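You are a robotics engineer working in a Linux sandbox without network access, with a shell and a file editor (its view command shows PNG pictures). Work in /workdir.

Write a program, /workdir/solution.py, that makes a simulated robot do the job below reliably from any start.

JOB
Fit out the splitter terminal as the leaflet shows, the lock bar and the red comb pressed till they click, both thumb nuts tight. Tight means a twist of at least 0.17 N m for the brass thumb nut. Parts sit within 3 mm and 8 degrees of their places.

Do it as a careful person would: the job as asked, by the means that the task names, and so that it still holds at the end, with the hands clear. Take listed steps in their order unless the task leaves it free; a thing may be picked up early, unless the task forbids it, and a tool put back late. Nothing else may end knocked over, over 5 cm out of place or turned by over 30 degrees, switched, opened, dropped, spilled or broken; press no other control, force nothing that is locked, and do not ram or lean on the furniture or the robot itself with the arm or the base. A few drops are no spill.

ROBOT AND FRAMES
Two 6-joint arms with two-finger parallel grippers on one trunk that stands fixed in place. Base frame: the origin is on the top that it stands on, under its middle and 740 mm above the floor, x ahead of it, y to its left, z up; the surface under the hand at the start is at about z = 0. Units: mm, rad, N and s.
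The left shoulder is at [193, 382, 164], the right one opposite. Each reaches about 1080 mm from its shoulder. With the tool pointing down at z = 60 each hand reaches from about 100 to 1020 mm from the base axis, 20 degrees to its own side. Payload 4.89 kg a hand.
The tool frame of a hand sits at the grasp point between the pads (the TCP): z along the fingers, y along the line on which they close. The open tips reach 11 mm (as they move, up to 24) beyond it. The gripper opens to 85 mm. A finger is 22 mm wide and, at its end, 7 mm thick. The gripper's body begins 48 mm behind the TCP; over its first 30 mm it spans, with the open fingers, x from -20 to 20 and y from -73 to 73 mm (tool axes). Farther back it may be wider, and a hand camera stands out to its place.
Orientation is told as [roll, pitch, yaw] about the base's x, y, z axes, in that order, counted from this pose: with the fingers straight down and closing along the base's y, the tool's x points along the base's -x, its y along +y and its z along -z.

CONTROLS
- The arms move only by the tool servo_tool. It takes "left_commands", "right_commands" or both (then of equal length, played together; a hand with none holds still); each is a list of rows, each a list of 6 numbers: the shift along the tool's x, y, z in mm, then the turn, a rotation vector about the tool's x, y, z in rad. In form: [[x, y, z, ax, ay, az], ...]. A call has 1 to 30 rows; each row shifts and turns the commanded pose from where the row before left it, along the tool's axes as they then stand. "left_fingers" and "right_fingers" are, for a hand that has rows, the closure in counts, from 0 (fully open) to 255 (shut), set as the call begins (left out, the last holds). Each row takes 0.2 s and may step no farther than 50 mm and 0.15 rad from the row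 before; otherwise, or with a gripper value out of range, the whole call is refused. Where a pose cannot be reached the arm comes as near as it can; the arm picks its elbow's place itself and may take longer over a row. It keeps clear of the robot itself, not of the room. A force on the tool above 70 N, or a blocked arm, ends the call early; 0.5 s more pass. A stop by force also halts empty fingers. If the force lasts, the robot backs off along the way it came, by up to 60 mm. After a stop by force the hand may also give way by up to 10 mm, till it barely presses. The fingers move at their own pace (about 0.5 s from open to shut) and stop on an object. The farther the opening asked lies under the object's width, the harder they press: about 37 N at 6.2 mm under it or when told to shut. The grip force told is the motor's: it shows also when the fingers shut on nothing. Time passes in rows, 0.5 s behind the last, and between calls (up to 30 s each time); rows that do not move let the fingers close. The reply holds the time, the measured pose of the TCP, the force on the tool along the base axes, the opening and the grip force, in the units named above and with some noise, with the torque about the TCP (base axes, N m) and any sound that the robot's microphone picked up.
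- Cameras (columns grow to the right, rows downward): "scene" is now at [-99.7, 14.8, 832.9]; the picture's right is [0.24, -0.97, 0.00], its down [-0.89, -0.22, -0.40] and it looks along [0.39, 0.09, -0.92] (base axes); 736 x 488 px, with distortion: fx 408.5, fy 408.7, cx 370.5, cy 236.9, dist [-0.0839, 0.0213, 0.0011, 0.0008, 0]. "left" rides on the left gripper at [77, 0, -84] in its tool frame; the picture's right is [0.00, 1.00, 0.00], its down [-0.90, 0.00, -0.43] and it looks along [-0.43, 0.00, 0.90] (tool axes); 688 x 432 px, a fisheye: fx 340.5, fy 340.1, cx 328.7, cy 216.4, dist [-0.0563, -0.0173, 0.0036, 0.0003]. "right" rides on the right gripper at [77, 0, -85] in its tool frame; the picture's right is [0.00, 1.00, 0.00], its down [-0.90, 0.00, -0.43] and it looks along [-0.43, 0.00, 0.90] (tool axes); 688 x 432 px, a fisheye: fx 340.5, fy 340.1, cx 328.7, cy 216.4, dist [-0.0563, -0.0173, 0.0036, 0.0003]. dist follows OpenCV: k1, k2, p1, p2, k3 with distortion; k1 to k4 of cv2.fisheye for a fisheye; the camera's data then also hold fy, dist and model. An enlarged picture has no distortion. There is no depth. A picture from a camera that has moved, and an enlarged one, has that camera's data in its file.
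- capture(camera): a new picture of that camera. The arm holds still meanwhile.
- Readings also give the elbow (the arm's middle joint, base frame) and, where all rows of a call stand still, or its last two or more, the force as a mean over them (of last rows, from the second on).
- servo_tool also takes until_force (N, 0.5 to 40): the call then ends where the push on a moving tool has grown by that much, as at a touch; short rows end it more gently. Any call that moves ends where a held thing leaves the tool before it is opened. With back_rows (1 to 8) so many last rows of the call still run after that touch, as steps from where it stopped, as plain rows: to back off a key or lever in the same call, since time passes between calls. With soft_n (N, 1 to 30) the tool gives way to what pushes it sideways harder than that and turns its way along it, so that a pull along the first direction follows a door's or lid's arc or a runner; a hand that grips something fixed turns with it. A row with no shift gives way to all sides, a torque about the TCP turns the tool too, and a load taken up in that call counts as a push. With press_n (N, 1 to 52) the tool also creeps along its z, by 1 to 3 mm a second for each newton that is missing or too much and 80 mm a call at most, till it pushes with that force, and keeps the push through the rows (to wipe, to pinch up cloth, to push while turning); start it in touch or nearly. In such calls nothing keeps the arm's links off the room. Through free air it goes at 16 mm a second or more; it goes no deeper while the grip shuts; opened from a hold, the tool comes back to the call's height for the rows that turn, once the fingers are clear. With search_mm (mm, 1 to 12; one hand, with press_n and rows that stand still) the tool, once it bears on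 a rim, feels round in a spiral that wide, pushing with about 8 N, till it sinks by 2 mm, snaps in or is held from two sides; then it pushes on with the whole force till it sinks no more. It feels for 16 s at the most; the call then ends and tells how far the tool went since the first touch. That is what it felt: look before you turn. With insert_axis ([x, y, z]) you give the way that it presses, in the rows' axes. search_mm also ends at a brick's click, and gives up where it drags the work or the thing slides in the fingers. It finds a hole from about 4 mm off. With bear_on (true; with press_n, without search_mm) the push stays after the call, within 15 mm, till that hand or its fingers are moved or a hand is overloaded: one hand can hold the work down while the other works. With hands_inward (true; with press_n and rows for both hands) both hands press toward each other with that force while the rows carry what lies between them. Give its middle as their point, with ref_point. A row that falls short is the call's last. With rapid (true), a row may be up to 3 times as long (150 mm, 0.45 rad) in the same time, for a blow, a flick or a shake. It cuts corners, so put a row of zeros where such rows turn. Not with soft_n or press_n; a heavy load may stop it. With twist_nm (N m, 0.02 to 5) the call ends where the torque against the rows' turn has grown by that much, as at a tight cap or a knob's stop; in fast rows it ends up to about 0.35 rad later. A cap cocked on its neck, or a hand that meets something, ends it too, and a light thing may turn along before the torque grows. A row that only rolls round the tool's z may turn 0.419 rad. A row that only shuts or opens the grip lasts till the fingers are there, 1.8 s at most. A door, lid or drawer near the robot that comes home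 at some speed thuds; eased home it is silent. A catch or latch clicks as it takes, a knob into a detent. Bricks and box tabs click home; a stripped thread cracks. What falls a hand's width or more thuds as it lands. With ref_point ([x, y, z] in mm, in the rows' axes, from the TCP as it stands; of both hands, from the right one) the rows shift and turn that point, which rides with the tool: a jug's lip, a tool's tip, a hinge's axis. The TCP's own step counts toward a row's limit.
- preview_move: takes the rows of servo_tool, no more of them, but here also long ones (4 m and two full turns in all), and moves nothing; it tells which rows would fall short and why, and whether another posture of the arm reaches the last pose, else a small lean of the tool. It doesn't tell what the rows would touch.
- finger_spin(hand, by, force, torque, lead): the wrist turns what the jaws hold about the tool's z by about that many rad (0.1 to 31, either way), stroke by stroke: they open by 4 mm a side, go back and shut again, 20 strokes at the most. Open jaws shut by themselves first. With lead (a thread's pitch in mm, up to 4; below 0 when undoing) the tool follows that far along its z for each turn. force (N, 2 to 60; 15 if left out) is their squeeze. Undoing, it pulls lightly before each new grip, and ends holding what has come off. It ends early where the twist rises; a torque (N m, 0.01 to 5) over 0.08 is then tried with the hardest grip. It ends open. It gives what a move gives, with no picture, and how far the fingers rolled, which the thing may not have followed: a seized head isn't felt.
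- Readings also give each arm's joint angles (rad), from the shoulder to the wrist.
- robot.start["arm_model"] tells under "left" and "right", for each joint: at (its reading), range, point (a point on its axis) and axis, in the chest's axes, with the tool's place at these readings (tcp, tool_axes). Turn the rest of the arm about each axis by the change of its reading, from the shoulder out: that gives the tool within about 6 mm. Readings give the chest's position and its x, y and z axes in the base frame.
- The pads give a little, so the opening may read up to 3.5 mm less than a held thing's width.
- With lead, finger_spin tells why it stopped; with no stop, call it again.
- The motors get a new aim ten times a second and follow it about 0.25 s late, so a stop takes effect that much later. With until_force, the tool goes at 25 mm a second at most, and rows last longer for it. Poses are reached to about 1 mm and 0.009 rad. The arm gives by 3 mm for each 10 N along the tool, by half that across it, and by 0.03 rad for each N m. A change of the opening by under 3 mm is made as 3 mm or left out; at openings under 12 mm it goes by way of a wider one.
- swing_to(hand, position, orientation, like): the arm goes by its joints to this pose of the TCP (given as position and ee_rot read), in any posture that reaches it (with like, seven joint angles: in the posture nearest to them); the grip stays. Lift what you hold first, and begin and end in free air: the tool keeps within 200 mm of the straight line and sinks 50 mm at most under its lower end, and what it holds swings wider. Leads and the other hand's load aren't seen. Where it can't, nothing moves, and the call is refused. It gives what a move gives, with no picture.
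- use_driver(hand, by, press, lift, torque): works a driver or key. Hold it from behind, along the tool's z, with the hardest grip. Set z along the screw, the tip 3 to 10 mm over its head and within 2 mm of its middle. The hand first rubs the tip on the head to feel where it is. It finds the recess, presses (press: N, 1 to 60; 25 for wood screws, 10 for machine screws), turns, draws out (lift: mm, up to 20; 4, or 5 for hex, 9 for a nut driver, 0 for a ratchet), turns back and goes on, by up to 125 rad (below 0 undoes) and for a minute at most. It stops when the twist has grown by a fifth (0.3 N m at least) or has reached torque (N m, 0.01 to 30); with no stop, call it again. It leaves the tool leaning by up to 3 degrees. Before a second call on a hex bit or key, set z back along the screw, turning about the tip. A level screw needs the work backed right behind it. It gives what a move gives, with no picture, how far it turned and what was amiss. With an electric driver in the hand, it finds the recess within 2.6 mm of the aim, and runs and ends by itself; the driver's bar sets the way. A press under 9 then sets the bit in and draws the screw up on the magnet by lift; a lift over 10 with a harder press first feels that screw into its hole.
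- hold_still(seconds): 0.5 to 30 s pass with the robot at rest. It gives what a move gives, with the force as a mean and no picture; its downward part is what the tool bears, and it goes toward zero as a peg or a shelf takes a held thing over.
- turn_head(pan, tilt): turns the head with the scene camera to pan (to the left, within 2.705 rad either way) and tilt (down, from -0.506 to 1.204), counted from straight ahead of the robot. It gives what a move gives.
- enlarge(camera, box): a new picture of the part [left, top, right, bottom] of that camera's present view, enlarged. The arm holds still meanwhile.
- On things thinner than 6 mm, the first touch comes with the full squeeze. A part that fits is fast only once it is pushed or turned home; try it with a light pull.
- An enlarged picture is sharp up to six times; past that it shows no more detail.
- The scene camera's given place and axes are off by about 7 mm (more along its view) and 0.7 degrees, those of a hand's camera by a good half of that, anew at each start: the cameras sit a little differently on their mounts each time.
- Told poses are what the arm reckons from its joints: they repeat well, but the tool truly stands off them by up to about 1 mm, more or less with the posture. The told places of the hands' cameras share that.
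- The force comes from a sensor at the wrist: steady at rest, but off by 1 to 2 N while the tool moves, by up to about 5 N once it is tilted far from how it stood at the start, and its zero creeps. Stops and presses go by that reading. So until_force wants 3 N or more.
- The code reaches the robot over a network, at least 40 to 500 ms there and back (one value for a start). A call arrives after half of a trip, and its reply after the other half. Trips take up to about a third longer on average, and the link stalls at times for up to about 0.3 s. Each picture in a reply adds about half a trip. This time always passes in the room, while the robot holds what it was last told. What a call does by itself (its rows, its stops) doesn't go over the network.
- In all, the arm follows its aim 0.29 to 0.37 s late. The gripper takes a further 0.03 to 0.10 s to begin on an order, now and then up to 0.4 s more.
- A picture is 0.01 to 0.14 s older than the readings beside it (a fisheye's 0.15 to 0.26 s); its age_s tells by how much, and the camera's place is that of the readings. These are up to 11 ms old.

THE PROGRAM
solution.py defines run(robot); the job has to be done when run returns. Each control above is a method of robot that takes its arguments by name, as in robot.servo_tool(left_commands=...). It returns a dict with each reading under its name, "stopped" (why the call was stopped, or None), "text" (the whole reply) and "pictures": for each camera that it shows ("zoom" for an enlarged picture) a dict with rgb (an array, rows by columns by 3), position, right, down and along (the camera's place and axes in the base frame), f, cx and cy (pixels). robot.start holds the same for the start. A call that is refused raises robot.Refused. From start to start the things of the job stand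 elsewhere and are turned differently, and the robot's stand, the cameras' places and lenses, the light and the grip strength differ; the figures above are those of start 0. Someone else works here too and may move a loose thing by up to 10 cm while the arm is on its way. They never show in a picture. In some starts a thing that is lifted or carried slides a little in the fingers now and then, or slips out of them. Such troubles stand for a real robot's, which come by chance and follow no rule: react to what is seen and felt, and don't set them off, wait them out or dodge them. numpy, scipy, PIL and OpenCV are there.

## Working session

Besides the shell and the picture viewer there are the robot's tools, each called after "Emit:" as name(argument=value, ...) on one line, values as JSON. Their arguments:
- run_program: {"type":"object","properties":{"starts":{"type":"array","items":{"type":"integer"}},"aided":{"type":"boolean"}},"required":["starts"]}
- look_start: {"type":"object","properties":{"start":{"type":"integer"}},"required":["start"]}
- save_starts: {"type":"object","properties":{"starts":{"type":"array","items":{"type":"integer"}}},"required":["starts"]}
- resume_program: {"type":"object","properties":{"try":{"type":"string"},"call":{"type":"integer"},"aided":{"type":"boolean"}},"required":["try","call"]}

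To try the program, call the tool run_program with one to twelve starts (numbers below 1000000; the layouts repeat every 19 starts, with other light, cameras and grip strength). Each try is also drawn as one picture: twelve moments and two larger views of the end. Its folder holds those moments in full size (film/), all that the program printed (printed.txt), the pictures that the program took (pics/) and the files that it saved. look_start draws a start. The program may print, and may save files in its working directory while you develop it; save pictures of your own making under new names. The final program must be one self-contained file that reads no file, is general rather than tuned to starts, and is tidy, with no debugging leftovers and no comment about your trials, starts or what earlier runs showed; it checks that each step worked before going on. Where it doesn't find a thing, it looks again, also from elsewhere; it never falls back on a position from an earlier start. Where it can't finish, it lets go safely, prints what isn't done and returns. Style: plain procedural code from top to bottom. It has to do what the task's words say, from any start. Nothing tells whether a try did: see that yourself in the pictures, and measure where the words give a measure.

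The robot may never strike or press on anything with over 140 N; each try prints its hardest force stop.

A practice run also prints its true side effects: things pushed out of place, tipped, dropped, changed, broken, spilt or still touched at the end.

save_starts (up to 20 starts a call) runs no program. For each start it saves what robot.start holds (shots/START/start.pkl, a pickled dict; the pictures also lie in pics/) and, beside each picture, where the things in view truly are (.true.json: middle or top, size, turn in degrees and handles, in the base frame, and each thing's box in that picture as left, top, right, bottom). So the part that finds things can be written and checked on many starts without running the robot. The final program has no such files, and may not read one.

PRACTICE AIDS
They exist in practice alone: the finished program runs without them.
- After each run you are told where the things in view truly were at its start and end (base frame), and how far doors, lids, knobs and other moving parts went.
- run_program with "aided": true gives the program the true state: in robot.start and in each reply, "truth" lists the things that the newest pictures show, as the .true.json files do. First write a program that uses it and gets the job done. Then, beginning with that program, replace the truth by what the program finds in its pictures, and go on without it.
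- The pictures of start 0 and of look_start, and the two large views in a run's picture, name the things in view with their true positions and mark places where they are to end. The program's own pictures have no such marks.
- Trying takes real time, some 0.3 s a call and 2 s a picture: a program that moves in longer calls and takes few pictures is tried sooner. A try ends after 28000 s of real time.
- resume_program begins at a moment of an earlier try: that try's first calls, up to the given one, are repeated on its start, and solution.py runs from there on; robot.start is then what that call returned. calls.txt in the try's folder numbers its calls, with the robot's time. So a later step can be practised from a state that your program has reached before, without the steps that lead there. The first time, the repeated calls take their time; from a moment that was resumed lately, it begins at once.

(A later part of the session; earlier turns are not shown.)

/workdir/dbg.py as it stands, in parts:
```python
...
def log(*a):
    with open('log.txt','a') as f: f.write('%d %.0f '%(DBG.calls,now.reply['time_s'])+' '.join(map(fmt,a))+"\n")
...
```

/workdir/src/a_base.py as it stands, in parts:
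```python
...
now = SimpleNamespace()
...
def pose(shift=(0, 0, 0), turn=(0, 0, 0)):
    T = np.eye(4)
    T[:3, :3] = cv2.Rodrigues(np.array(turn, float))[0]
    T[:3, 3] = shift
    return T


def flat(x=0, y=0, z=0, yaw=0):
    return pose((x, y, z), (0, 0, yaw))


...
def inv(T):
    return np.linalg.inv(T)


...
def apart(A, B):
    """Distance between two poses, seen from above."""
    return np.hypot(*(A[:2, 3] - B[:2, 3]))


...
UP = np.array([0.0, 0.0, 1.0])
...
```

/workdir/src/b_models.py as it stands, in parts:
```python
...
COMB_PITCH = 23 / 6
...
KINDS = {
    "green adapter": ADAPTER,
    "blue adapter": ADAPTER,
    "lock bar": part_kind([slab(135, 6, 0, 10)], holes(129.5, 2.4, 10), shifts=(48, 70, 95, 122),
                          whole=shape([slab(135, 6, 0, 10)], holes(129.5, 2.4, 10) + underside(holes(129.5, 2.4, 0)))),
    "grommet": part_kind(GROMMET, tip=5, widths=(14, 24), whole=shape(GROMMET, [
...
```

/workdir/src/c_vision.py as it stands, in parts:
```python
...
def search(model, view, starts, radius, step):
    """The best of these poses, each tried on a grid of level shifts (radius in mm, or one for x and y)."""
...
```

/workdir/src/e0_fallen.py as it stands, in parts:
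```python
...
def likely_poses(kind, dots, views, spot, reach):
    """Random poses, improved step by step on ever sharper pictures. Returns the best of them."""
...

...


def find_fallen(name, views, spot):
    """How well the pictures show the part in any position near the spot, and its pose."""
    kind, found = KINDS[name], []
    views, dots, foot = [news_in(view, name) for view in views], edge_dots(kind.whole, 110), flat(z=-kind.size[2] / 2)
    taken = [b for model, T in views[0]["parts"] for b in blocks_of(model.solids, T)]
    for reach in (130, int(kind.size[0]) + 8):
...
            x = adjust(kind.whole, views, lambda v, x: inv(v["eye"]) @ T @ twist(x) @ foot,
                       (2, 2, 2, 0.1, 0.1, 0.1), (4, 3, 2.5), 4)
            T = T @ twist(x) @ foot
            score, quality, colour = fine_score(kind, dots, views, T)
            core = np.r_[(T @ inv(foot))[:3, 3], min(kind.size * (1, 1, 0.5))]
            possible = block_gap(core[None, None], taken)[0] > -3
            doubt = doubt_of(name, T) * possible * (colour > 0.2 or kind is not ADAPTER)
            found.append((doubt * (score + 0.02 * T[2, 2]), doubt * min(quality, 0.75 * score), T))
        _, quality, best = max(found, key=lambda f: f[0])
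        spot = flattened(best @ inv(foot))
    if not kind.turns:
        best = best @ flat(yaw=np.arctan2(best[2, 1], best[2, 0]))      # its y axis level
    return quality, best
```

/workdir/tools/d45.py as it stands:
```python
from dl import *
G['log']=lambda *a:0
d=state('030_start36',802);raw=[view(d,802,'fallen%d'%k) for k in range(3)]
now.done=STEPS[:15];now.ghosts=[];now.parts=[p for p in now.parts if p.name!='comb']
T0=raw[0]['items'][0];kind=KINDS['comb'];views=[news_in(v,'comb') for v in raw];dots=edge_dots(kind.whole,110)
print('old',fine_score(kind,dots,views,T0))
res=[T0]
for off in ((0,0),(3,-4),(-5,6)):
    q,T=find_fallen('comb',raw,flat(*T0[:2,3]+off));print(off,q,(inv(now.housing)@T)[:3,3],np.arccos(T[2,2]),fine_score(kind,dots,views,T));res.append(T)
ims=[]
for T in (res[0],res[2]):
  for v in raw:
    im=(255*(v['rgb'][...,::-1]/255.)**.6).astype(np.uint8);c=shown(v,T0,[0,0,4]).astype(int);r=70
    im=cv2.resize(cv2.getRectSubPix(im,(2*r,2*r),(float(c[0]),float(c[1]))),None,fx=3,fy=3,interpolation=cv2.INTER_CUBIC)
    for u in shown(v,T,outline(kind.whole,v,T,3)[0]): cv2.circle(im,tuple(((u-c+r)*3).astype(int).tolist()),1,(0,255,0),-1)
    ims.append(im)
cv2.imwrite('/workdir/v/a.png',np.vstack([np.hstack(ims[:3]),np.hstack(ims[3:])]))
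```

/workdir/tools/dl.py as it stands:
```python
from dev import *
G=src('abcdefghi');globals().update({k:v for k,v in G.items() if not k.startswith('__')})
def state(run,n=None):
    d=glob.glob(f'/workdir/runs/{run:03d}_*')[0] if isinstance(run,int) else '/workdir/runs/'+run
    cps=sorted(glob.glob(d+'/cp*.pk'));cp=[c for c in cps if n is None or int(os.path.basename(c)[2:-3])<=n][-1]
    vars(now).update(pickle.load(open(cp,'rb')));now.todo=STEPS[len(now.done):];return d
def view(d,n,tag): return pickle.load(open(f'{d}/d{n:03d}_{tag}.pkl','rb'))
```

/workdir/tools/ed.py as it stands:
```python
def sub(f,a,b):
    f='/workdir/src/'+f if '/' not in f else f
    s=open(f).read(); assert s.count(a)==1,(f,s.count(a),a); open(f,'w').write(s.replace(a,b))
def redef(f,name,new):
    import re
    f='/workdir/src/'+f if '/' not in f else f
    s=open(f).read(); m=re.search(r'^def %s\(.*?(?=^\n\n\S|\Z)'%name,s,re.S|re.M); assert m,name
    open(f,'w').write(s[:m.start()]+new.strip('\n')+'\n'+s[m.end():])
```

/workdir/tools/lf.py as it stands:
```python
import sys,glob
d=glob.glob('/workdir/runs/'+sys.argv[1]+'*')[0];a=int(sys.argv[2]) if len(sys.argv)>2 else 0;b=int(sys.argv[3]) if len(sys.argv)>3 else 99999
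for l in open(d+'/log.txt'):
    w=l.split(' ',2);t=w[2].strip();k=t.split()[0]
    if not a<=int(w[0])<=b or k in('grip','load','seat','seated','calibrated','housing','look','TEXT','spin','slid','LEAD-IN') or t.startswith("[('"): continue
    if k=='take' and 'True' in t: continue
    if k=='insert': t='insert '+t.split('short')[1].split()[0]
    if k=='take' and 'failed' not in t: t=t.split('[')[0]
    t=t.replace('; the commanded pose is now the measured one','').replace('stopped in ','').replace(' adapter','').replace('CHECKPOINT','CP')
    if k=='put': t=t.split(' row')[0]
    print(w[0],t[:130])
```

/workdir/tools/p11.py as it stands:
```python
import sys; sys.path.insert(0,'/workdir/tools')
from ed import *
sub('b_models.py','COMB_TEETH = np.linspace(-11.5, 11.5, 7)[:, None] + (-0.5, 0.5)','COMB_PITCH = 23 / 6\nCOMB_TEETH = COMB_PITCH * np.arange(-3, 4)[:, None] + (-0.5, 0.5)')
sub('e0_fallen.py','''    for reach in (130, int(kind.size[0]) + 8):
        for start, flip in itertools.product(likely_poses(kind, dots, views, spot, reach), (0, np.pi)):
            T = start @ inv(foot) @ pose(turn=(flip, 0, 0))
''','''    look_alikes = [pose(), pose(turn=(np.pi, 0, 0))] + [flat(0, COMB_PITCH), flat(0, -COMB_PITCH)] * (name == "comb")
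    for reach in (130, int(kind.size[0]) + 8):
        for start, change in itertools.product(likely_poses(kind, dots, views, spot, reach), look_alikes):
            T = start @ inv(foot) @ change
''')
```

View /workdir/v/a.png

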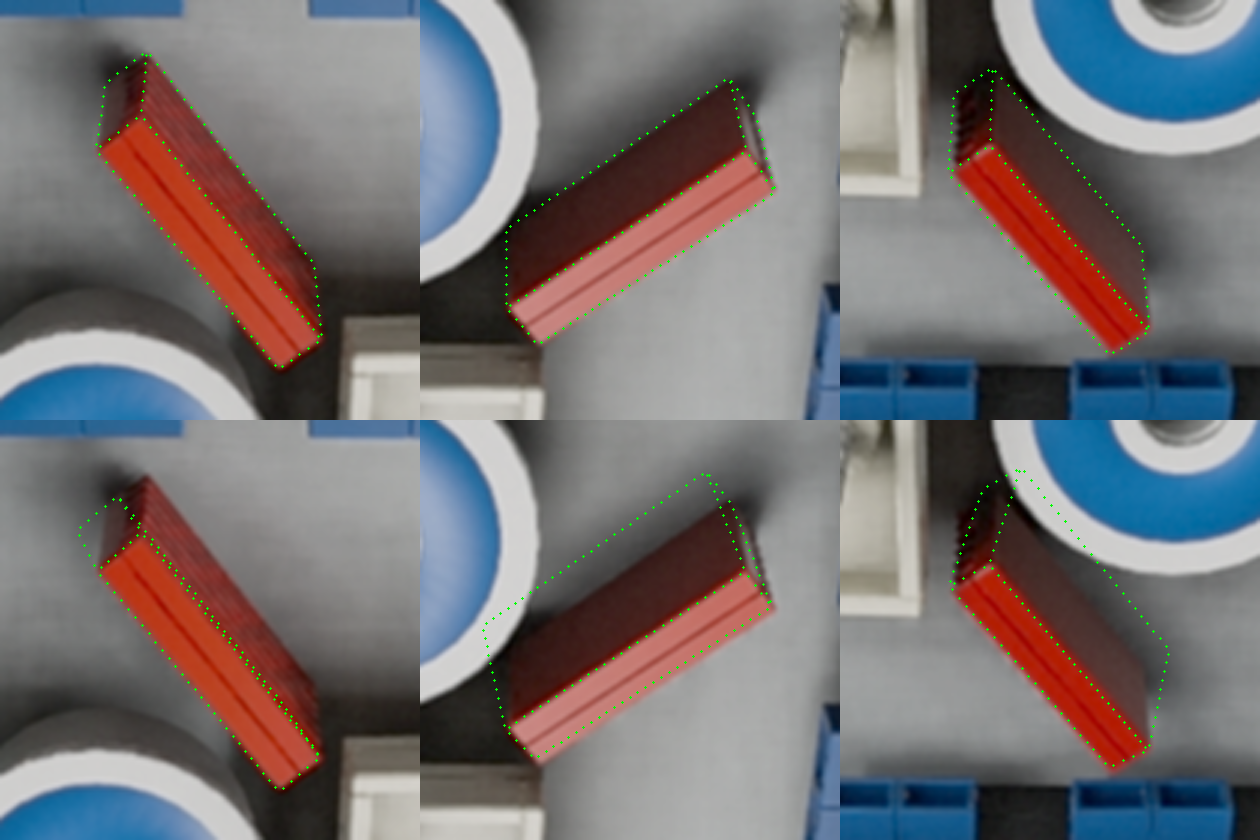

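```bash
cd /workdir; grep -n "look_alikes\|5, 0.5" src/*.py; cat > tools/p12.py <<'E'
import sys; sys.path.insert(0,'/workdir/tools')
from ed import *
sub('e0_fallen.py','''    look_alikes = [pose(), pose(turn=(np.pi, 0, 0))] + [flat(0, COMB_PITCH), flat(0, -COMB_PITCH)] * (name == "comb")
    for reach in (130, int(kind.size[0]) + 8):
        for start, change in itertools.product(likely_poses(kind, dots, views, spot, reach), look_alikes):
            T = start @ inv(foot) @ change
''','''    for reach in (130, int(kind.size[0]) + 8):
        starts = likely_poses(kind, dots, views, spot, reach) @ inv(foot)
        for T in [T for start in starts for T in look_alikes(name, start)]:
''')
sub('e0_fallen.py','''def find_fallen(''','''def look_alikes(name, T):
    """Poses of the part's middle that are easily taken for this one: with its uppermost side level,
    turned over, and for the comb one tooth aside."""
    k = np.abs(T[2, :3]).argmax()
    normal = T[:3, k] * np.sign(T[2, k])
    pivot = pose(T[:3, 3] + normal * (KINDS[name].size * (1, 1, 0.5))[k])
    level = pivot @ pose(turn=np.cross(normal, UP)) @ inv(pivot) @ T
    changes = [pose(), pose(turn=(np.pi, 0, 0))] + [flat(0, COMB_PITCH), flat(0, -COMB_PITCH)] * (name == "comb")
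    return [start @ change for start in (T, level) for change in changes]


def find_fallen(''')
E
python tools/p12.py; OMP_NUM_THREADS=1 python tools/d45.py; grep -c fallen runs/03[89]*/log.txt runs/04*/log.txt | awk -F: '{s+=$2} END{print s}'
```

```text
src/b_models.py:106:COMB_TEETH = COMB_PITCH * np.arange(-3, 4)[:, None] + (-0.5, 0.5)
src/c_vision.py:134:    off = offsets[best[1]] + step * np.clip(0.5 * (before - after) / bend, -0.5, 0.5)[best]
src/d_find.py:93:    return T if model is kind else fit(model, view, search(model, view, [T], 5, 0.5), sigma, reaches)
src/e0_fallen.py:152:    look_alikes = [pose(), pose(turn=(np.pi, 0, 0))] + [flat(0, COMB_PITCH), flat(0, -COMB_PITCH)] * (name == "comb")
src/e0_fallen.py:154:        for start, change in itertools.product(likely_poses(kind, dots, views, spot, reach), look_alikes):
src/f_look.py:165:                      for pitch in (-0.25, 0.15, 0.55) for k in range(12)])
src/i_seat.py:30:    guesses = [(0, fit_load(view, [gripped], (0, 0), (0.5, 0.5, 0.3, 0.003, 0.003))),
src/i_seat.py:73:    there = fit(kind.near, view, search(kind.near, view, [place], 1.5, 0.5),
old (np.float64(2.0494034566003987), np.float64(0.671445145791092), np.float32(0.9413776))
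(0, 0) 0.7554510778297869 [-42.78 -85.29  16.51] 1.5670833465292544 (np.float64(2.139107247675552), np.float64(0.7554510778297869), np.float32(0.9372886))
(3, -4) 0.712227638683846 [-42.72 -85.18  16.73] 1.565052034674885 (np.float64(2.098967142505505), np.float64(0.712227638683846), np.float32(0.94851714))
(-5, 6) 0.7531060589359223 [-38.19 -91.3   16.41] 1.5750516730692246 (np.float64(2.170376829656458), np.float64(0.7531060589359223), np.float32(0.9565955))
189
```

```bash
cd /workdir; cat > tools/d46.py <<'E'
from dl import *
import sys,re
G['log']=lambda *a:0
cases=[]
for lg in sorted(glob.glob('/workdir/runs/03[89]*/log.txt')+glob.glob('/workdir/runs/042*/log.txt')):
    for l in open(lg):
        m=re.match(r'(\d+) \d+ fallen ([a-z ]+) 3 (-?[\d.]+) ',l)
        if m and m[2]!='comb': cases.append((os.path.dirname(lg),int(m[1]),m[2],float(m[3])))
full=G['look_alikes'];lp=G['likely_poses'];memo={}
def cached(kind,dots,views,spot,reach):
    key=(reach,spot.round(1).tobytes())
    if key not in memo: memo[key]=lp(kind,dots,views,spot,reach)
    return memo[key]
G['likely_poses']=cached
print(len(cases),flush=True)
for d,n,name,q0 in cases[int(sys.argv[1])::2]:
    try: state(os.path.basename(d),n);raw=[view(d,n,'fallen%d'%k) for k in range(3)]
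    except Exception as e: continue
    v=raw[0];T0=v['items'][0];memo.clear()
    now.ghosts=[];now.parts=[p for p in now.parts if p.name!=name or apart(p.pose,T0)>60];out=[]
    for f in (lambda name,T:full(name,T)[:2],full):
        G['look_alikes']=f;q,T=find_fallen(name,raw,flat(*T0[:2,3]));out.append((q,T))
    (qa,A),(qb,B)=out;mid=flat(z=KINDS[name].size[2]/2);ta,tb=[np.arccos(np.clip(T[2,2],-1,1)) for T in (A,B)]
    same=np.linalg.norm((A@mid-B@mid)[:3,3])<1.5 and abs(ta-tb)<.12 and abs(qa-qb)<.08
    print('same' if same else 'DIFF',d[-11:],n,name,q0,'| %.2f %s %.2f | %.2f %s %.2f'%(qa,(inv(now.housing)@A@mid)[:3,3].round(),ta,qb,(inv(now.housing)@B@mid)[:3,3].round(),tb),flush=True)
print('end')
E
./mk; for k in 0 1; do (OMP_NUM_THREADS=1 nohup nice python tools/d46.py $k > /tmp/r$k 2>&1 &); done; sleep 45; cat /tmp/r0 /tmp/r1
```

```text
104
same 038_start38 63 green adapter 0.82 | 0.83 [ 27. 400.   5.] 0.02 | 0.84 [ 27. 400.   5.] 0.03
same 038_start38 111 green adapter 0.87 | 0.86 [ 27. 401.   6.] 0.01 | 0.86 [ 27. 401.   6.] 0.01
104
same 038_start38 87 green adapter 0.77 | 0.76 [ 26. 400.   6.] 0.03 | 0.80 [ 26. 400.   6.] 0.01
same 038_start38 135 green adapter 0.87 | 0.86 [ 27. 400.   6.] 0.02 | 0.87 [ 27. 400.   6.] 0.02
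```

Emit:
run_program(starts=[72,91,110,69])

```text
start 72: the program ran to its end; ended at 1233 s after 445 calls; force stops 1, the hardest at 87 N; side effects: none; picture: runs/043_start72/film.png
truly, at the start (base frame, mm): black splitter block middle [150.0, 162.0, 7.0], turned 117.0 degrees; green duplex adapter middle [254.0, 270.0, 5.0], turned 89.0 degrees; green duplex adapter middle [154.0, 56.0, 5.0], turned -151.0 degrees; green duplex adapter middle [488.0, 305.0, 5.0], turned 162.0 degrees; green duplex adapter middle [278.0, 168.0, 5.0], turned -73.0 degrees; blue duplex adapter middle [354.0, 136.0, 5.0], turned -4.0 degrees; blue duplex adapter middle [370.0, 190.0, 5.0], turned 119.0 degrees; routing drum middle [484.0, 197.0, 10.0], turned -170.0 degrees; cable grommet middle [296.0, 357.0, 8.0], turned -41.0 degrees; tray spacer middle [139.0, -93.0, 9.0], turned 48.0 degrees; routing drum middle [389.0, 368.0, 10.0], turned -127.0 degrees; cable grommet middle [404.0, 115.0, 8.0], turned 2.0 degrees; tray spacer middle [417.0, -490.0, 9.0], turned -75.0 degrees; cream splice cassette middle [229.0, -360.0, 6.0], turned 75.0 degrees; clear cassette cover middle [356.0, -344.0, 8.0], turned -88.0 degrees; orange lock bar middle [454.0, -35.0, 5.0], turned -90.0 degrees
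truly, at the end (base frame, mm): black splitter block middle [335.0, -70.0, 11.0], turned 90.0 degrees; green duplex adapter middle [252.0, -91.0, 19.0], turned -90.0 degrees; green duplex adapter middle [252.0, -7.0, 19.0], turned 90.0 degrees; green duplex adapter middle [252.0, -49.0, 19.0], turned -90.0 degrees; green duplex adapter middle [252.0, 35.0, 19.0], turned -90.0 degrees; blue duplex adapter middle [252.0, -133.0, 19.0], turned 90.0 degrees; blue duplex adapter middle [252.0, -175.0, 19.0], turned -89.0 degrees; routing drum middle [335.0, -175.0, 14.0], turned 167.0 degrees; cable grommet middle [399.0, -115.0, 22.0], turned 90.0 degrees; routing drum middle [335.0, 34.0, 14.0], turned -127.0 degrees; cable grommet middle [399.0, -25.0, 22.0], turned 90.0 degrees; cream splice cassette middle [336.0, -70.0, 27.0], turned 90.0 degrees; clear cassette cover middle [335.0, -70.0, 40.0], turned -90.0 degrees; orange lock bar middle [252.0, -70.0, 29.0], turned -90.0 degrees; brass thumb nut middle [335.0, -128.0, 45.0], turned 48.0 degrees; brass thumb nut middle [335.0, -12.0, 45.0], turned 54.0 degrees
The terminal is fitted out.

start 91: the program ran to its end; ended at 1690 s after 640 calls; force stops 0; side effects: none; picture: runs/043_start91/film.png
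truly, at the start (base frame, mm): black splitter block middle [150.0, 162.0, 7.0], turned 117.0 degrees; green duplex adapter middle [254.0, 269.0, 5.0], turned 89.0 degrees; green duplex adapter middle [154.0, 56.0, 5.0], turned -151.0 degrees; green duplex adapter middle [489.0, 304.0, 5.0], turned 162.0 degrees; green duplex adapter middle [278.0, 167.0, 5.0], turned -73.0 degrees; blue duplex adapter middle [354.0, 135.0, 5.0], turned -4.0 degrees; blue duplex adapter middle [370.0, 190.0, 5.0], turned 119.0 degrees; routing drum middle [484.0, 197.0, 10.0], turned -170.0 degrees; cable grommet middle [296.0, 357.0, 8.0], turned -41.0 degrees; tray spacer middle [139.0, -93.0, 9.0], turned 48.0 degrees; routing drum middle [390.0, 368.0, 10.0], turned -127.0 degrees; cable grommet middle [404.0, 114.0, 8.0], turned 2.0 degrees; tray spacer middle [417.0, -490.0, 9.0], turned -75.0 degrees; cream splice cassette middle [229.0, -360.0, 6.0], turned 75.0 degrees; clear cassette cover middle [356.0, -345.0, 8.0], turned -88.0 degrees; orange lock bar middle [454.0, -35.0, 5.0], turned -90.0 degrees
truly, at the end (base frame, mm): black splitter block middle [335.0, -71.0, 11.0], turned 90.0 degrees; green duplex adapter middle [252.0, -91.0, 19.0], turned -90.0 degrees; green duplex adapter middle [252.0, -8.0, 19.0], turned 90.0 degrees; green duplex adapter middle [252.0, -49.0, 19.0], turned 90.0 degrees; green duplex adapter middle [252.0, 34.0, 19.0], turned -90.0 degrees; blue duplex adapter middle [252.0, -176.0, 19.0], turned 90.0 degrees; blue duplex adapter middle [252.0, -133.0, 19.0], turned 90.0 degrees; routing drum middle [335.0, -175.0, 14.0], turned 168.0 degrees; cable grommet middle [399.0, -115.0, 22.0], turned 90.0 degrees; tray spacer middle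 [335.0, -12.0, 13.0], turned -85.0 degrees; routing drum middle [335.0, 34.0, 14.0], turned -37.0 degrees; cable grommet middle [399.0, -26.0, 22.0], turned 90.0 degrees; tray spacer middle [335.0, -129.0, 13.0], turned 151.0 degrees; cream splice cassette middle [335.0, -71.0, 27.0], turned -90.0 degrees; clear cassette cover middle [335.0, -70.0, 40.0], turned -90.0 degrees; orange lock bar middle [252.0, -70.0, 29.0], turned -90.0 degrees
The terminal is fitted out.

start 110: the program ran to its end; ended at 1176 s after 438 calls; force stops 0; side effects: none; picture: runs/043_start110/film.png
truly, at the start (base frame, mm): black splitter block middle [150.0, 162.0, 7.0], turned 117.0 degrees; green duplex adapter middle [254.0, 270.0, 5.0], turned 89.0 degrees; green duplex adapter middle [154.0, 56.0, 5.0], turned -151.0 degrees; green duplex adapter middle [488.0, 305.0, 5.0], turned 162.0 degrees; green duplex adapter middle [278.0, 168.0, 5.0], turned -73.0 degrees; blue duplex adapter middle [354.0, 136.0, 5.0], turned -4.0 degrees; blue duplex adapter middle [370.0, 190.0, 5.0], turned 119.0 degrees; routing drum middle [484.0, 197.0, 10.0], turned -170.0 degrees; cable grommet middle [296.0, 357.0, 8.0], turned -41.0 degrees; tray spacer middle [139.0, -93.0, 9.0], turned 48.0 degrees; routing drum middle [389.0, 368.0, 10.0], turned -127.0 degrees; cable grommet middle [404.0, 115.0, 8.0], turned 2.0 degrees; tray spacer middle [417.0, -490.0, 9.0], turned -75.0 degrees; cream splice cassette middle [229.0, -360.0, 6.0], turned 75.0 degrees; clear cassette cover middle [356.0, -344.0, 8.0], turned -88.0 degrees; orange lock bar middle [454.0, -35.0, 5.0], turned -90.0 degrees
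truly, at the end (base frame, mm): black splitter block middle [335.0, -70.0, 11.0], turned 90.0 degrees; green duplex adapter middle [252.0, -91.0, 19.0], turned -90.0 degrees; green duplex adapter middle [252.0, -7.0, 19.0], turned 90.0 degrees; green duplex adapter middle [252.0, -49.0, 19.0], turned -90.0 degrees; green duplex adapter middle [252.0, 35.0, 19.0], turned -90.0 degrees; blue duplex adapter middle [252.0, -133.0, 19.0], turned 90.0 degrees; blue duplex adapter middle [252.0, -175.0, 19.0], turned -90.0 degrees; routing drum middle [336.0, -175.0, 14.0], turned 166.0 degrees; cable grommet middle [399.0, -115.0, 22.0], turned 90.0 degrees; routing drum middle [335.0, 34.0, 14.0], turned -37.0 degrees; cable grommet middle [399.0, -25.0, 22.0], turned 90.0 degrees; cream splice cassette middle [336.0, -70.0, 28.0], turned 90.0 degrees; clear cassette cover middle [334.0, -70.0, 41.0], turned -90.0 degrees; orange lock bar middle [252.0, -70.0, 29.0], turned -90.0 degrees; brass thumb nut middle [335.0, -128.0, 46.0], turned 56.0 degrees; brass thumb nut middle [335.0, -12.0, 46.0], turned 87.0 degrees
The terminal is fitted out.

start 69: the program ran to its end; ended at 1332 s after 492 calls; force stops 0; side effects: none; picture: runs/043_start69/film.png
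truly, at the start (base frame, mm): black splitter block middle [284.0, 386.0, 7.0], turned -139.0 degrees; green duplex adapter middle [81.0, 237.0, 5.0], turned 16.0 degrees; green duplex adapter middle [365.0, 355.0, 5.0], turned 55.0 degrees; green duplex adapter middle [343.0, 113.0, 5.0], turned -111.0 degrees; green duplex adapter middle [620.0, 167.0, 5.0], turned 21.0 degrees; blue duplex adapter middle [313.0, 171.0, 5.0], turned -173.0 degrees; blue duplex adapter middle [119.0, -31.0, 5.0], turned 32.0 degrees; routing drum middle [433.0, 131.0, 10.0], turned 120.0 degrees; cable grommet middle [586.0, 269.0, 8.0], turned 116.0 degrees; tray spacer middle [353.0, -423.0, 9.0], turned 8.0 degrees; routing drum middle [232.0, 224.0, 10.0], turned -84.0 degrees; tray spacer middle [119.0, -270.0, 9.0], turned 166.0 degrees; cream splice cassette middle [251.0, -407.0, 6.0], turned -92.0 degrees; clear cassette cover middle [381.0, -618.0, 8.0], turned -51.0 degrees; orange lock bar middle [432.0, -105.0, 5.0], turned -93.0 degrees; brass thumb nut middle [434.0, -342.0, 9.0], turned -29.0 degrees
truly, at the end (base frame, mm): black splitter block middle [335.0, -121.0, 11.0], turned -90.0 degrees; green duplex adapter middle [252.0, -141.0, 19.0], turned -90.0 degrees; green duplex adapter middle [252.0, -99.0, 19.0], turned 90.0 degrees; green duplex adapter middle [252.0, -16.0, 19.0], turned -90.0 degrees; green duplex adapter middle [252.0, -58.0, 19.0], turned 90.0 degrees; blue duplex adapter middle [252.0, -183.0, 19.0], turned 90.0 degrees; blue duplex adapter middle [252.0, -225.0, 19.0], turned 90.0 degrees; routing drum middle [335.0, -15.0, 14.0], turned -127.0 degrees; cable grommet middle [399.0, -75.0, 22.0], turned -90.0 degrees; tray spacer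 middle [335.0, -62.0, 13.0], turned 21.0 degrees; routing drum middle [335.0, -225.0, 14.0], turned 118.0 degrees; cable grommet middle [398.0, -165.0, 22.0], turned 89.0 degrees; cream splice cassette middle [335.0, -120.0, 28.0], turned -90.0 degrees; clear cassette cover middle [334.0, -120.0, 40.0], turned -90.0 degrees; orange lock bar middle [252.0, -120.0, 29.0], turned -90.0 degrees; brass thumb nut middle [335.0, -62.0, 45.0], turned 62.0 degrees
The terminal is fitted out.
```

```bash
cd /workdir; for s in 72 91 110 69; do echo "== $s"; python tools/lf.py 043_start$s | grep -v ' CP \| insert -\?[01]\.' | cut -c1-150; done; grep -c same /tmp/r0 /tmp/r1; grep -hv same /tmp/r0 /tmp/r1
```

```text
== 72
159 insert 7.61
167 touch 0 0.39
168 press -0.61 [-3.5 -3.3 21.1] False
169 press -1.51 [-5.5 -6.5 33.1] True
196 moved grommet [288.35 356.37] [295.15 357.49]
301 choice right 56.00 70.00 17.79 lean 0.30 0 0
308 take cassette right False short 0.95 width 56.10 30.20 
311 put down [325.14 -469.4 ] 0.20 True
330 choice right 0 0 76.50 lean 0.30 0 0
330 no place comb
330 choice right 0 0 88.51 lean 0.30 0 0
330 no place comb
330 choice right 0 0 100.69 lean 0.20 0 0
334 moved comb [630.57 -345.52] [630.79 -342.6 ]
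334 choice right 0 0 113.18 lean 0.77 0 0
341 slide -1.93 [-0.8 4.9 6.6] [630.46 -339.15] [581.48 -349.18]
343 choice right 24 32 30.05 lean 0.60 0 0
351 take comb right False short 0.31 width 24.00 30.10 
354 put down [457.54 -294.68] -0.20 True
370 insert 2.12
374 touch 0 1.45
375 press 1.05 [-2.6 -2.1 20. ] False
376 press 0.85 [-3.2 -4.9 33.2] False
377 STOP ['row 4 (right hand): the force on the tool passed its limit at 87 N (the readings are from after the stop)']
377 press 0.35 [1.3 0.5 0.6] True
413 insert 6.42
434 insert 16.77
438 insert 6.11
== 91
51 STOP ['row 1 (left hand): the held thing left the tool']
66 fallen green 3 0.82 [-96.61 105.73 11.26] tilt 0.35 off 12.42
66 choice left 27 41 41.17 lean 0.69 0 0
73 take green left False short 0.85 width 10.00 22.50 
73 take failed green 0.85 10.00 None
85 fallen green 3 0.59 [-95.62 105.03 11.03] tilt 0.44 off 1.21
85 choice left 34.40 39.40 90.16 lean 0.44 0 0
89 take failed green 8.76 39.30 row 5 (left hand)
101 fallen green 3 0.58 [-95.68 104.76 10.67] tilt 0.44 off 0.27
101 choice right 34.40 39.40 100.51 lean 0.44 0 0
108 take green right False short 2.07 width 34.50 41.00 
111 put down [181.14 -19.41] 0.42 True
122 audit 3 []
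183 take failed green 0.71 19.20 None
196 fallen green 3 0.81 [-21.53 391.15 0.47] tilt 0.01 off 78.70
206 fallen green 3 0.88 [-21.89 391.15 0.18] tilt 0.01 off 0.36
276 touch 0 0.62
277 press 0.12 [-4.4 -4.2 19.8] False
278 press -0.98 [-6.6 -6.8 31.1] True
382 STOP ['row 5 (right hand): the held thing left the tool']
382 take failed spacer 0.31 8.10 row 5 (right hand): the held thing left the tool
393 fallen spacer 3 0.67 [-130.4 12.54 8.22] tilt 1.57 off 74.74
402 fallen spacer 3 0.62 [-145.94 3.77 7.13] tilt 1.56 off 17.84
402 choice right 16.00 30.00 42.27 lean 0.44 0 0
408 take spacer right False short 0.76 width 14.80 41.00 
411 put down [169.69 -69.09] 0.66 True
422 fallen spacer 3 0.69 [-165.54 2.31 -0.03] tilt 0.01 off 1.64
431 audit 3 []
440 STOP ['row 5 (right hand): the held thing left the tool']
452 fallen spacer 3 0.69 [-133.37 13.21 0.48] tilt 0.02 off 26.99
461 audit 3 []
494 choice right 56.00 70.00 17.87 lean 0.30 0 0
501 take cassette right False short 0.87 width 56.00 40.30 
503 STOP ['row 11 (right hand): the held thing left the tool']
515 fallen cassette 3 0.84 [-9.1 -400.64 0.03] tilt 0.00 off 1.21
532 choice right 0 0 75.81 lean 0.20 0 0
535 moved comb [633.33 -347.52] [631.7 -342.76]
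535 choice right 0 0 77.91 lean 0.77 0 0
542 slide -1.13 [-3. 0.6 2.3] [629.46 -340.23] [580.34 -349.55]
544 choice right 24 32 33.66 lean 0.60 0 0
552 take comb right False short 0.52 width 24.10 40.50 
555 put down [456.37 -294.41] -0.40 True
575 touch 0 1.70
576 press 0.60 [-4.6 -2.8 15.7] True
612 insert 6.50
633 insert 6.58
== 110
106 insert 9.73
167 touch 0 -0.10
168 press -0.50 [-3.4 -4.4 20.3] False
169 press -1.70 [-5.6 -6.9 31.5] True
208 insert 12.32
302 choice right 56.00 70.00 17.78 lean 0.30 0 0
309 take cassette right False short 1.33 width 55.90 30.50 
312 put down [325.83 -470.2 ] -0.10 True
331 choice right 0 0 75.83 lean 0.30 0 0
331 no place comb
331 choice right 0 0 87.87 lean 0.20 0 0
335 moved comb [631.91 -345.06] [630.27 -339.5 ]
335 choice right 0 0 90.16 lean 0.77 0 0
342 slide -2.23 [1.3 3. 4.4] [630.57 -339.75] [581.65 -350.1 ]
344 choice right 24 32 28.35 lean 0.60 0 0
352 take comb right False short 0.99 width 24.10 35.50 
355 put down [457.62 -295.1 ] 0.20 True
371 insert 2.02
375 touch 0 0.81
376 press -0.19 [-2.8 -4. 16.1] True
412 insert 6.44
432 insert 6.35
== 69
90 choice left 34.40 48.40 20.21 lean 0.30 0 0
98 take green left False short 1.38 width 34.30 40.50 
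101 put down [110.44 156.83] 0.10 True
137 choice right 27 41 19.01 lean 0.30 0 0
145 take blue right False short 1.17 width 27.30 40.60 
148 put down [121.98 -44.15] 0.20 True
165 insert 9.40
190 touch 0 -0.43
191 press -2.03 [-4.5 -2.4 18.3] True
196 choice left 14 28 15.99 lean 0.15 0 0
204 take grommet left False short 0.89 width 14.00 27.20 
207 put down [458.41 204.11] -0.10 True
226 choice left 14 28 22.56 lean 0.60 0 0
233 take grommet left False short 1.00 width 14.00 29.40 
236 put down [170.85 179.35] 0.20 True
290 choice left 46 60 21.36 lean 0.30 0 0
294 not there splitter [254.43 383.81]
294 moved splitter [254.43 383.81] [254.43 383.81]
303 fallen splitter 3 0.71 [-53.98 505.59 1.08] tilt 0.02 off 29.31
303 choice right 46 60 18.91 lean 0.15 0 0
310 take splitter right False short 0.68 width 45.90 40.40 
313 put down [291.66 329.98] 0.20 True
349 choice left 16.00 30.00 17.45 lean 0.15 0 0
357 take spacer left False short 0.72 width 15.70 41.60 
360 put down [143.85 -270.38] -0.00 True
379 choice left 56.00 70.00 26.52 lean 0.30 0 0
386 take cassette left False short 0.83 width 55.90 41.40 
389 put down [299.25 -345.26] 0.20 True
423 insert 2.01
427 touch 0 0.90
428 press 0.40 [-4.8 -2.1 19.6] False
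429 press -0.60 [-7.2 -4.3 31.1] True
465 insert 6.28
485 insert 6.14
/tmp/r0:51
/tmp/r1:51
104
DIFF 039_start54 324 grommet 0.43 | 0.42 [ 10. 406.  34.] 1.79 | 0.42 [ 11. 406.  35.] 1.45
end
104
DIFF 039_start55 58 green adapter 0.78 | 0.76 [122. 386.   4.] 0.01 | 0.78 [ 67. 389.   5.] 0.00
end
```

```bash
cd /workdir; awk '/^#37[4-8] /,/^#379 /' runs/043_start72/texts.txt | grep -v "^left\|elbow\|joint\|chest\|head pan" | cut -c1-330 | head -70; grep -h "passed its limit" runs/0[234]*/log.txt | wc -l; for f in runs/0[234]*/log.txt; do grep -B3 -A1 "passed its limit" $f | cut -c1-130 | sed "s|^|$(basename $(dirname $f)) |"; done | tail -60
```

```text
#374 servo_tool {'right_commands': (8, array([-1.  , -0.39, 22.64, -0.  , -0.  , -0.01])), 'until_force': 5}
time_s: 778.7
right_position: [334.5, -70.1, 57.9]
right_ee_rot: [0.002, 0.002, 1.574]
right_force: [0.8, 0.3, 2.1]
right_moment: [-0.02, 0.1, 0.0]
right_gripper_width: 0.0
right_grip_force: 40.8
stopped in row 8 (right hand): the force on the tool changed by as much as was asked; the commanded pose now lies on the row's line, as far along as the tool got
#375 servo_tool {'right_commands': (9, array([0, 0, 7, 0, 0, 0]))}
time_s: 781.3
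right_position: [335.0, -69.7, 57.5]
right_ee_rot: [0.0, 0.002, 1.573]
right_force: [-2.6, -2.1, 20.0]
right_mean force: [-2.6, -2.24, 19.89]
right_moment: [-0.1, 0.21, -0.04]
right_gripper_width: 0.0
right_grip_force: 40.9
#376 servo_tool {'right_commands': (7, array([0, 0, 5, 0, 0, 0]))}
time_s: 783.4
right_position: [335.0, -69.5, 57.3]
right_ee_rot: [-0.003, 0.002, 1.571]
right_force: [-3.2, -4.9, 33.2]
right_mean force: [-3.38, -4.87, 32.6]
right_moment: [-0.17, 0.26, -0.04]
right_gripper_width: 0.0
right_grip_force: 41.1
#377 servo_tool {'right_commands': (6, array([0, 0, 4, 0, 0, 0]))}
time_s: 784.8
right_position: [334.8, -69.2, 56.8]
right_ee_rot: [0.0, 0.0, 1.574]
right_force: [1.3, 0.5, 0.6]
right_moment: [-0.06, 0.18, 0.01]
right_gripper_width: 0.0
right_grip_force: 40.5
heard: snap
stops so far: 1, the hardest at 87 N
stopped in row 4 (right hand): the force on the tool passed its limit at 87 N (the readings are from after the stop); the commanded pose is now the measured one
#378 servo_tool {'right_commands': (4, array([  0,   0, -24,   0,   0,   0]))}
time_s: 786.4
right_position: [335.2, -69.1, 80.2]
right_ee_rot: [0.0, 0.001, 1.572]
right_force: [0.9, -0.1, -0.4]
right_moment: [0.03, 0.14, 0.0]
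right_gripper_width: 0.0
right_grip_force: 40.9
stops so far: 1, the hardest at 87 N
#379 servo_tool {'right_commands': (1, array([ 0.62,  0.51,  5.75, -0.  , -0.  ,  0.  ]))}
8
027_start36 195 338 press 2.94 [-4.6 -2.4 17.2] False
027_start36 196 340 press 2.74 [-7.5 -4.7 31.3] False
027_start36 197 342 TEXT ['heard: snap']
027_start36 197 342 STOP ['stopped in row 6 (right hand): the force on the tool passed its limit at 214 N (the readings are from after the sto
027_start36 197 342 press -0.96 [-1.7 0.7 2.2] True
033_start34 498 95 STOP ['stopped in row 3 (left hand): the force on the tool passed its limit at 74 N (the readings are from after the stop);
038_start39 364 806 touch 0 1.50
038_start39 365 809 press 1.10 [-1.6 -2.7 18.9] False
038_start39 366 811 TEXT ['heard: snap']
038_start39 366 811 STOP ['stopped in row 7 (right hand): the force on the tool passed its limit at 70 N (the readings are from after the stop
038_start39 366 811 press 0.30 [-0.1 0.4 1.3] True
038_start47 377 853 touch 0 1.77
038_start47 378 856 press 1.27 [-1.6 -3.3 19.2] False
038_start47 379 858 TEXT ['heard: snap']
038_start47 379 858 STOP ['stopped in row 4 (right hand): the force on the tool passed its limit at 83 N (the readings are from after the stop
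038_start47 379 858 press 0.37 [-2.8 -1. 8.3] True
039_start48 1196 3086 press -1.89 [-8.5 -5.1 50. ] False
039_start48 1200 3093 touch 0 -0.69
039_start48 1201 3096 press -1.19 [-3.8 -2.5 20.1] False
039_start48 1202 3098 STOP ['stopped in row 7 (right hand): the force on the tool passed its limit at 95 N (the readings are from after the st
039_start48 1202 3098 press -1.39 [2.1 1.7 6.4] False
039_start57 146 392 grip [-0.28 -0.06 0.06 0.14 0.28 0.5 ] 0.79
039_start57 150 400 load [-1.67 -0.04 -5.35 0.06 36.9 -0.08] 0.88 [-0.2, 0.1, 0.0, 0.33] [0.0, -3.5, 0.8, 0.74] [2.4, -0.0, 0.1, 0.57] [-1.7, 
039_start57 150 400 seat [-0.98 -0.61 0.05 0.33 0.07 -2.12]
039_start57 152 404 STOP ['stopped in row 5 (left hand): the force on the tool passed its limit at 70 N (the readings are from after the stop)
039_start57 152 404 insert green adapter miss [0.27 0.2 -4.77] short 7.71 [0.5 -0.4 0.3] stopped in row 5 (left hand): the force on the tool p
039_start57 154 406 load [0.03 0.07 -3.5 -0.04 0.45 -0.17] 0.77 [0.0, -0.0, -0.0, 0.34] [0.0, -3.5, 0.4, 0.77] [2.3, -0.1, -0.1, 0.55] [-0.9, 
043_start72 375 781 press 1.05 [-2.6 -2.1 20. ] False
043_start72 376 783 press 0.85 [-3.2 -4.9 33.2] False
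043_start72 377 785 TEXT ['heard: snap']
043_start72 377 785 STOP ['stopped in row 4 (right hand): the force on the tool passed its limit at 87 N (the readings are from after the stop
043_start72 377 785 press 0.35 [1.3 0.5 0.6] True
```

```bash
cd /workdir; python - <<'E'
import glob,re,collections
rows=collections.defaultdict(list)
for f in sorted(glob.glob('runs/03[89]*/log.txt')+glob.glob('runs/04*/log.txt')):
    name=None;cur=None
    for l in open(f):
        w=l.split()
        if w[2]=='insert': name=w[3]
        if w[2]=='touch': cur=[f[5:16],float(w[4])];rows[name].append(cur)
        if w[2]=='press': 
            m=re.search(r'\[(.*)\]',l);cur.append('%s/%s%s'%(w[3],m[1].split()[2],'*' if 'True' in l else ''))
for k,v in rows.items():
    print(k)
    for r in v: print('  ',*r)
E
```

```text
lock
   038_start39 0.08 -0.42/20.4 -1.42/33.5*
   038_start40 0.15 -1.05/17.2*
   038_start41 -0.49 -0.89/16.8 -1.99/25.4*
   038_start42 0.6 -0.90/16.1*
   038_start43 0.11 -1.29/16.*
   038_start44 0.22 -0.18/18.8 -1.18/28.*
   038_start45 0.04 -0.66/18.7 -1.76/27.2*
   038_start46 0.03 -1.27/18.2*
   038_start47 0.26 -1.14/18.8*
   039_start48 0.38 -0.12/16.5 -1.32/24.5*
   039_start49 0.3 -1.30/17.5*
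   039_start50 0.2 -1.00/18.9*
   039_start51 0.17 -0.53/20.9 -1.43/31.8*
   039_start52 0.02 -0.58/18.6 -1.58/32.1*
   039_start53 0.43 -1.17/17.7*
   039_start54 -0.02 -0.52/20.7 -1.52/31.3*
   039_start55 -0.02 -0.32/19.9 -1.42/31.1*
   039_start56 -0.03 -1.53/18.5*
   039_start57 -0.2 -0.70/20.8 -1.60/30.8*
   042_start53 -1.17 -1.37/20.6*
   042_start58 -0.01 -0.71/20.4 -1.41/29.9*
   042_start59 0.11 -1.19/17.1*
   042_start60 -0.31 -1.71/16.2*
   042_start61 0.33 -0.17/16. -1.47/26.5*
   042_start62 -0.1 -1.40/17.1*
   042_start63 0.2 -1.00/15.8*
   042_start64 0.04 -1.26/17.1*
   042_start65 0.18 -0.42/20. -1.62/29.*
   042_start66 0.07 -0.43/18.9 -1.53/28.8*
   042_start67 -0.12 -1.62/15.7*
   042_start68 0.13 -0.37/20.1 -1.27/31.8*
   043_start11 -0.1 -0.50/20.3 -1.70/31.5*
   043_start69 -0.43 -2.03/18.3*
   043_start72 0.39 -0.61/21.1 -1.51/33.1*
   043_start91 0.62 0.12/19.8 -0.98/31.1*
comb
   038_start39 1.5 1.10/18.9 0.30/1.3*
   038_start40 1.43 1.03/18.2 0.03/29.2*
   038_start41 1.7 1.30/19.6 1.10/30.4 0.00/41.2*
   038_start42 1.43 1.13/19.1 1.03/29.6*
   038_start43 1.21 0.91/18.8 -0.49/28.8*
   038_start44 1.43 1.13/18.8 0.93/31.2 -0.17/36.8*
   038_start45 1.65 1.35/19. 0.95/32.5 -0.25/39.3*
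   038_start46 1.33 0.93/20. 0.73/30.7 -0.17/41.9*
   038_start47 1.77 1.27/19.2 0.37/8.3*
   039_start48 2.61
   039_start48 2.31 -0.29/10.1 -1.09/21.1 -1.39/32.8 -1.49/41.6
   039_start48 -0.09 -1.59/14.7 -1.99/26.4 -2.19/38. -2.39/45.1
   039_start48 -1.49 -1.99/19.9 -1.99/30.8 -2.09/41.4 -2.19/50.5
   039_start48 -1.39 -1.89/19.7 -1.99/30.8 -2.19/42. -2.29/50.3
   039_start48 -1.29 -1.69/16.8 -1.89/31.1 -1.99/42.4 -2.09/50.6
   039_start48 -1.19 -1.59/16.7 -1.99/30.6 -2.19/42. -2.29/50.8
   039_start48 -1.09 -1.59/16.6 -1.89/26.4 -1.99/35. -2.09/41.8
   039_start48 -1.39 -1.79/17.1 -1.89/26.4 -2.09/36.2 -2.19/43.2
   039_start48 -1.19 -1.69/19.4 -1.79/30.7 -1.89/41.2 -2.09/49.3
   039_start48 -1.19 -1.69/19.4 -1.89/31.2 -1.99/41.6 -2.09/50.3
   039_start48 -0.79 -0.99/19.9 -1.19/33.8 -1.09/43.6 -1.19/52.5
   039_start48 -0.69 -0.89/19.7 -1.09/33.5 -1.19/44. -1.09/52.4
   039_start48 -1.09 -1.59/15.5 -1.59/29.8 -1.79/41. -1.89/49.3
   039_start48 -1.09 -1.59/16.9 -1.79/31.4 -1.99/41.1 -2.09/49.8
   039_start48 -0.59 -0.79/20. -0.99/34. -1.09/44.2 -1.29/49.7
   039_start48 -0.79 -0.99/19.4 -1.19/33.9 -1.29/45. -1.19/49.5
   039_start48 -0.39 -1.69/19.4 -1.89/30.3 -1.99/41.5 -2.19/49.3
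   039_start48 -1.09 -1.59/16.7 -1.79/30.6 -1.99/41. -2.09/49.6
   039_start48 -0.79 -1.29/19.4 -1.49/30.1 -1.79/41. -1.89/50.
   039_start48 -0.69 -1.19/20.1 -1.39/6.4
   039_start49 1.4 1.00/18.2 -0.10/28.4*
   039_start50 1.7 1.30/20.1 0.10/31.4*
   039_start51 1.27 0.77/20.1 -0.03/31.6*
   039_start52 1.36 1.06/18.1 0.86/30.2 -0.14/37.7*
   039_start54 1.42 0.12/16.6*
   039_start55 1.28 0.88/19.5 0.08/30.6*
   039_start56 1.28 0.88/18.8 0.58/29.9 -0.42/39.4*
   039_start57 1.83 1.43/16.6 0.33/27.4*
   040_start48 1.81 1.41/20.1 0.31/31.*
   041_start48 1.71 1.21/19. 0.01/30.4*
   042_start58 1.02 0.62/21.1 -0.48/30.4*
   042_start59 1.53 1.23/17.5 0.93/30.3 -0.07/39.*
   042_start60 1.01 0.71/18. -0.39/27.4*
   042_start61 1.58 1.18/19.2 0.18/29.9*
   042_start62 1.4 1.00/17.6 -0.10/28.1*
   042_start63 1.42 1.12/19.7 0.22/30.3*
   042_start64 1.02 0.62/19.6 0.42/31.8 -0.68/37.7*
   042_start65 1.5 1.00/18.9 0.70/32.1 -0.30/38.5*
   042_start66 1.3 0.90/19.1 -0.30/31.4*
   042_start67 1.59 1.19/19.4 1.19/30.6 0.09/42.9*
   042_start68 1.43 0.03/16.8*
   043_start11 0.81 -0.19/16.1*
   043_start69 0.9 0.40/19.6 -0.60/31.1*
   043_start72 1.45 1.05/20. 0.85/33.2 0.35/0.6*
   043_start91 1.7 0.60/15.7*
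```

```bash
cd /workdir; rm -rf tools/src_043; cp -r src tools/src_043; ./mkfinal; wc -l solution.py; grep -n "DEV\|log(\|show(\|checkpoint\|pickle\|open(" solution.py; awk 'length>120' solution.py | wc -l; md5sum solution.py
```

```text
unused ['run']
1991 lines; over 120: 0 max 120
1990 solution.py
484:    return points, np.log(sample(smoothed(view, 0.8), uv) ** 2 + 4), framed(view, uv)
648:            likeness = paint_of(name, np.log(sample(smoothed(view, 0.8), uv) ** 2 + 4) - ground) * framed(view, uv)
669:    colour = np.log(smoothed(view, 0.8) ** 2 + 4)
1912:def lies_open(step):
1924:               if len(views) > 1 and lies_open(step) and not any(sits_right(view, step, 0.4) for view in views)]
0
e39858f2b3f75bce7320b12941ce50fc  solution.py
```

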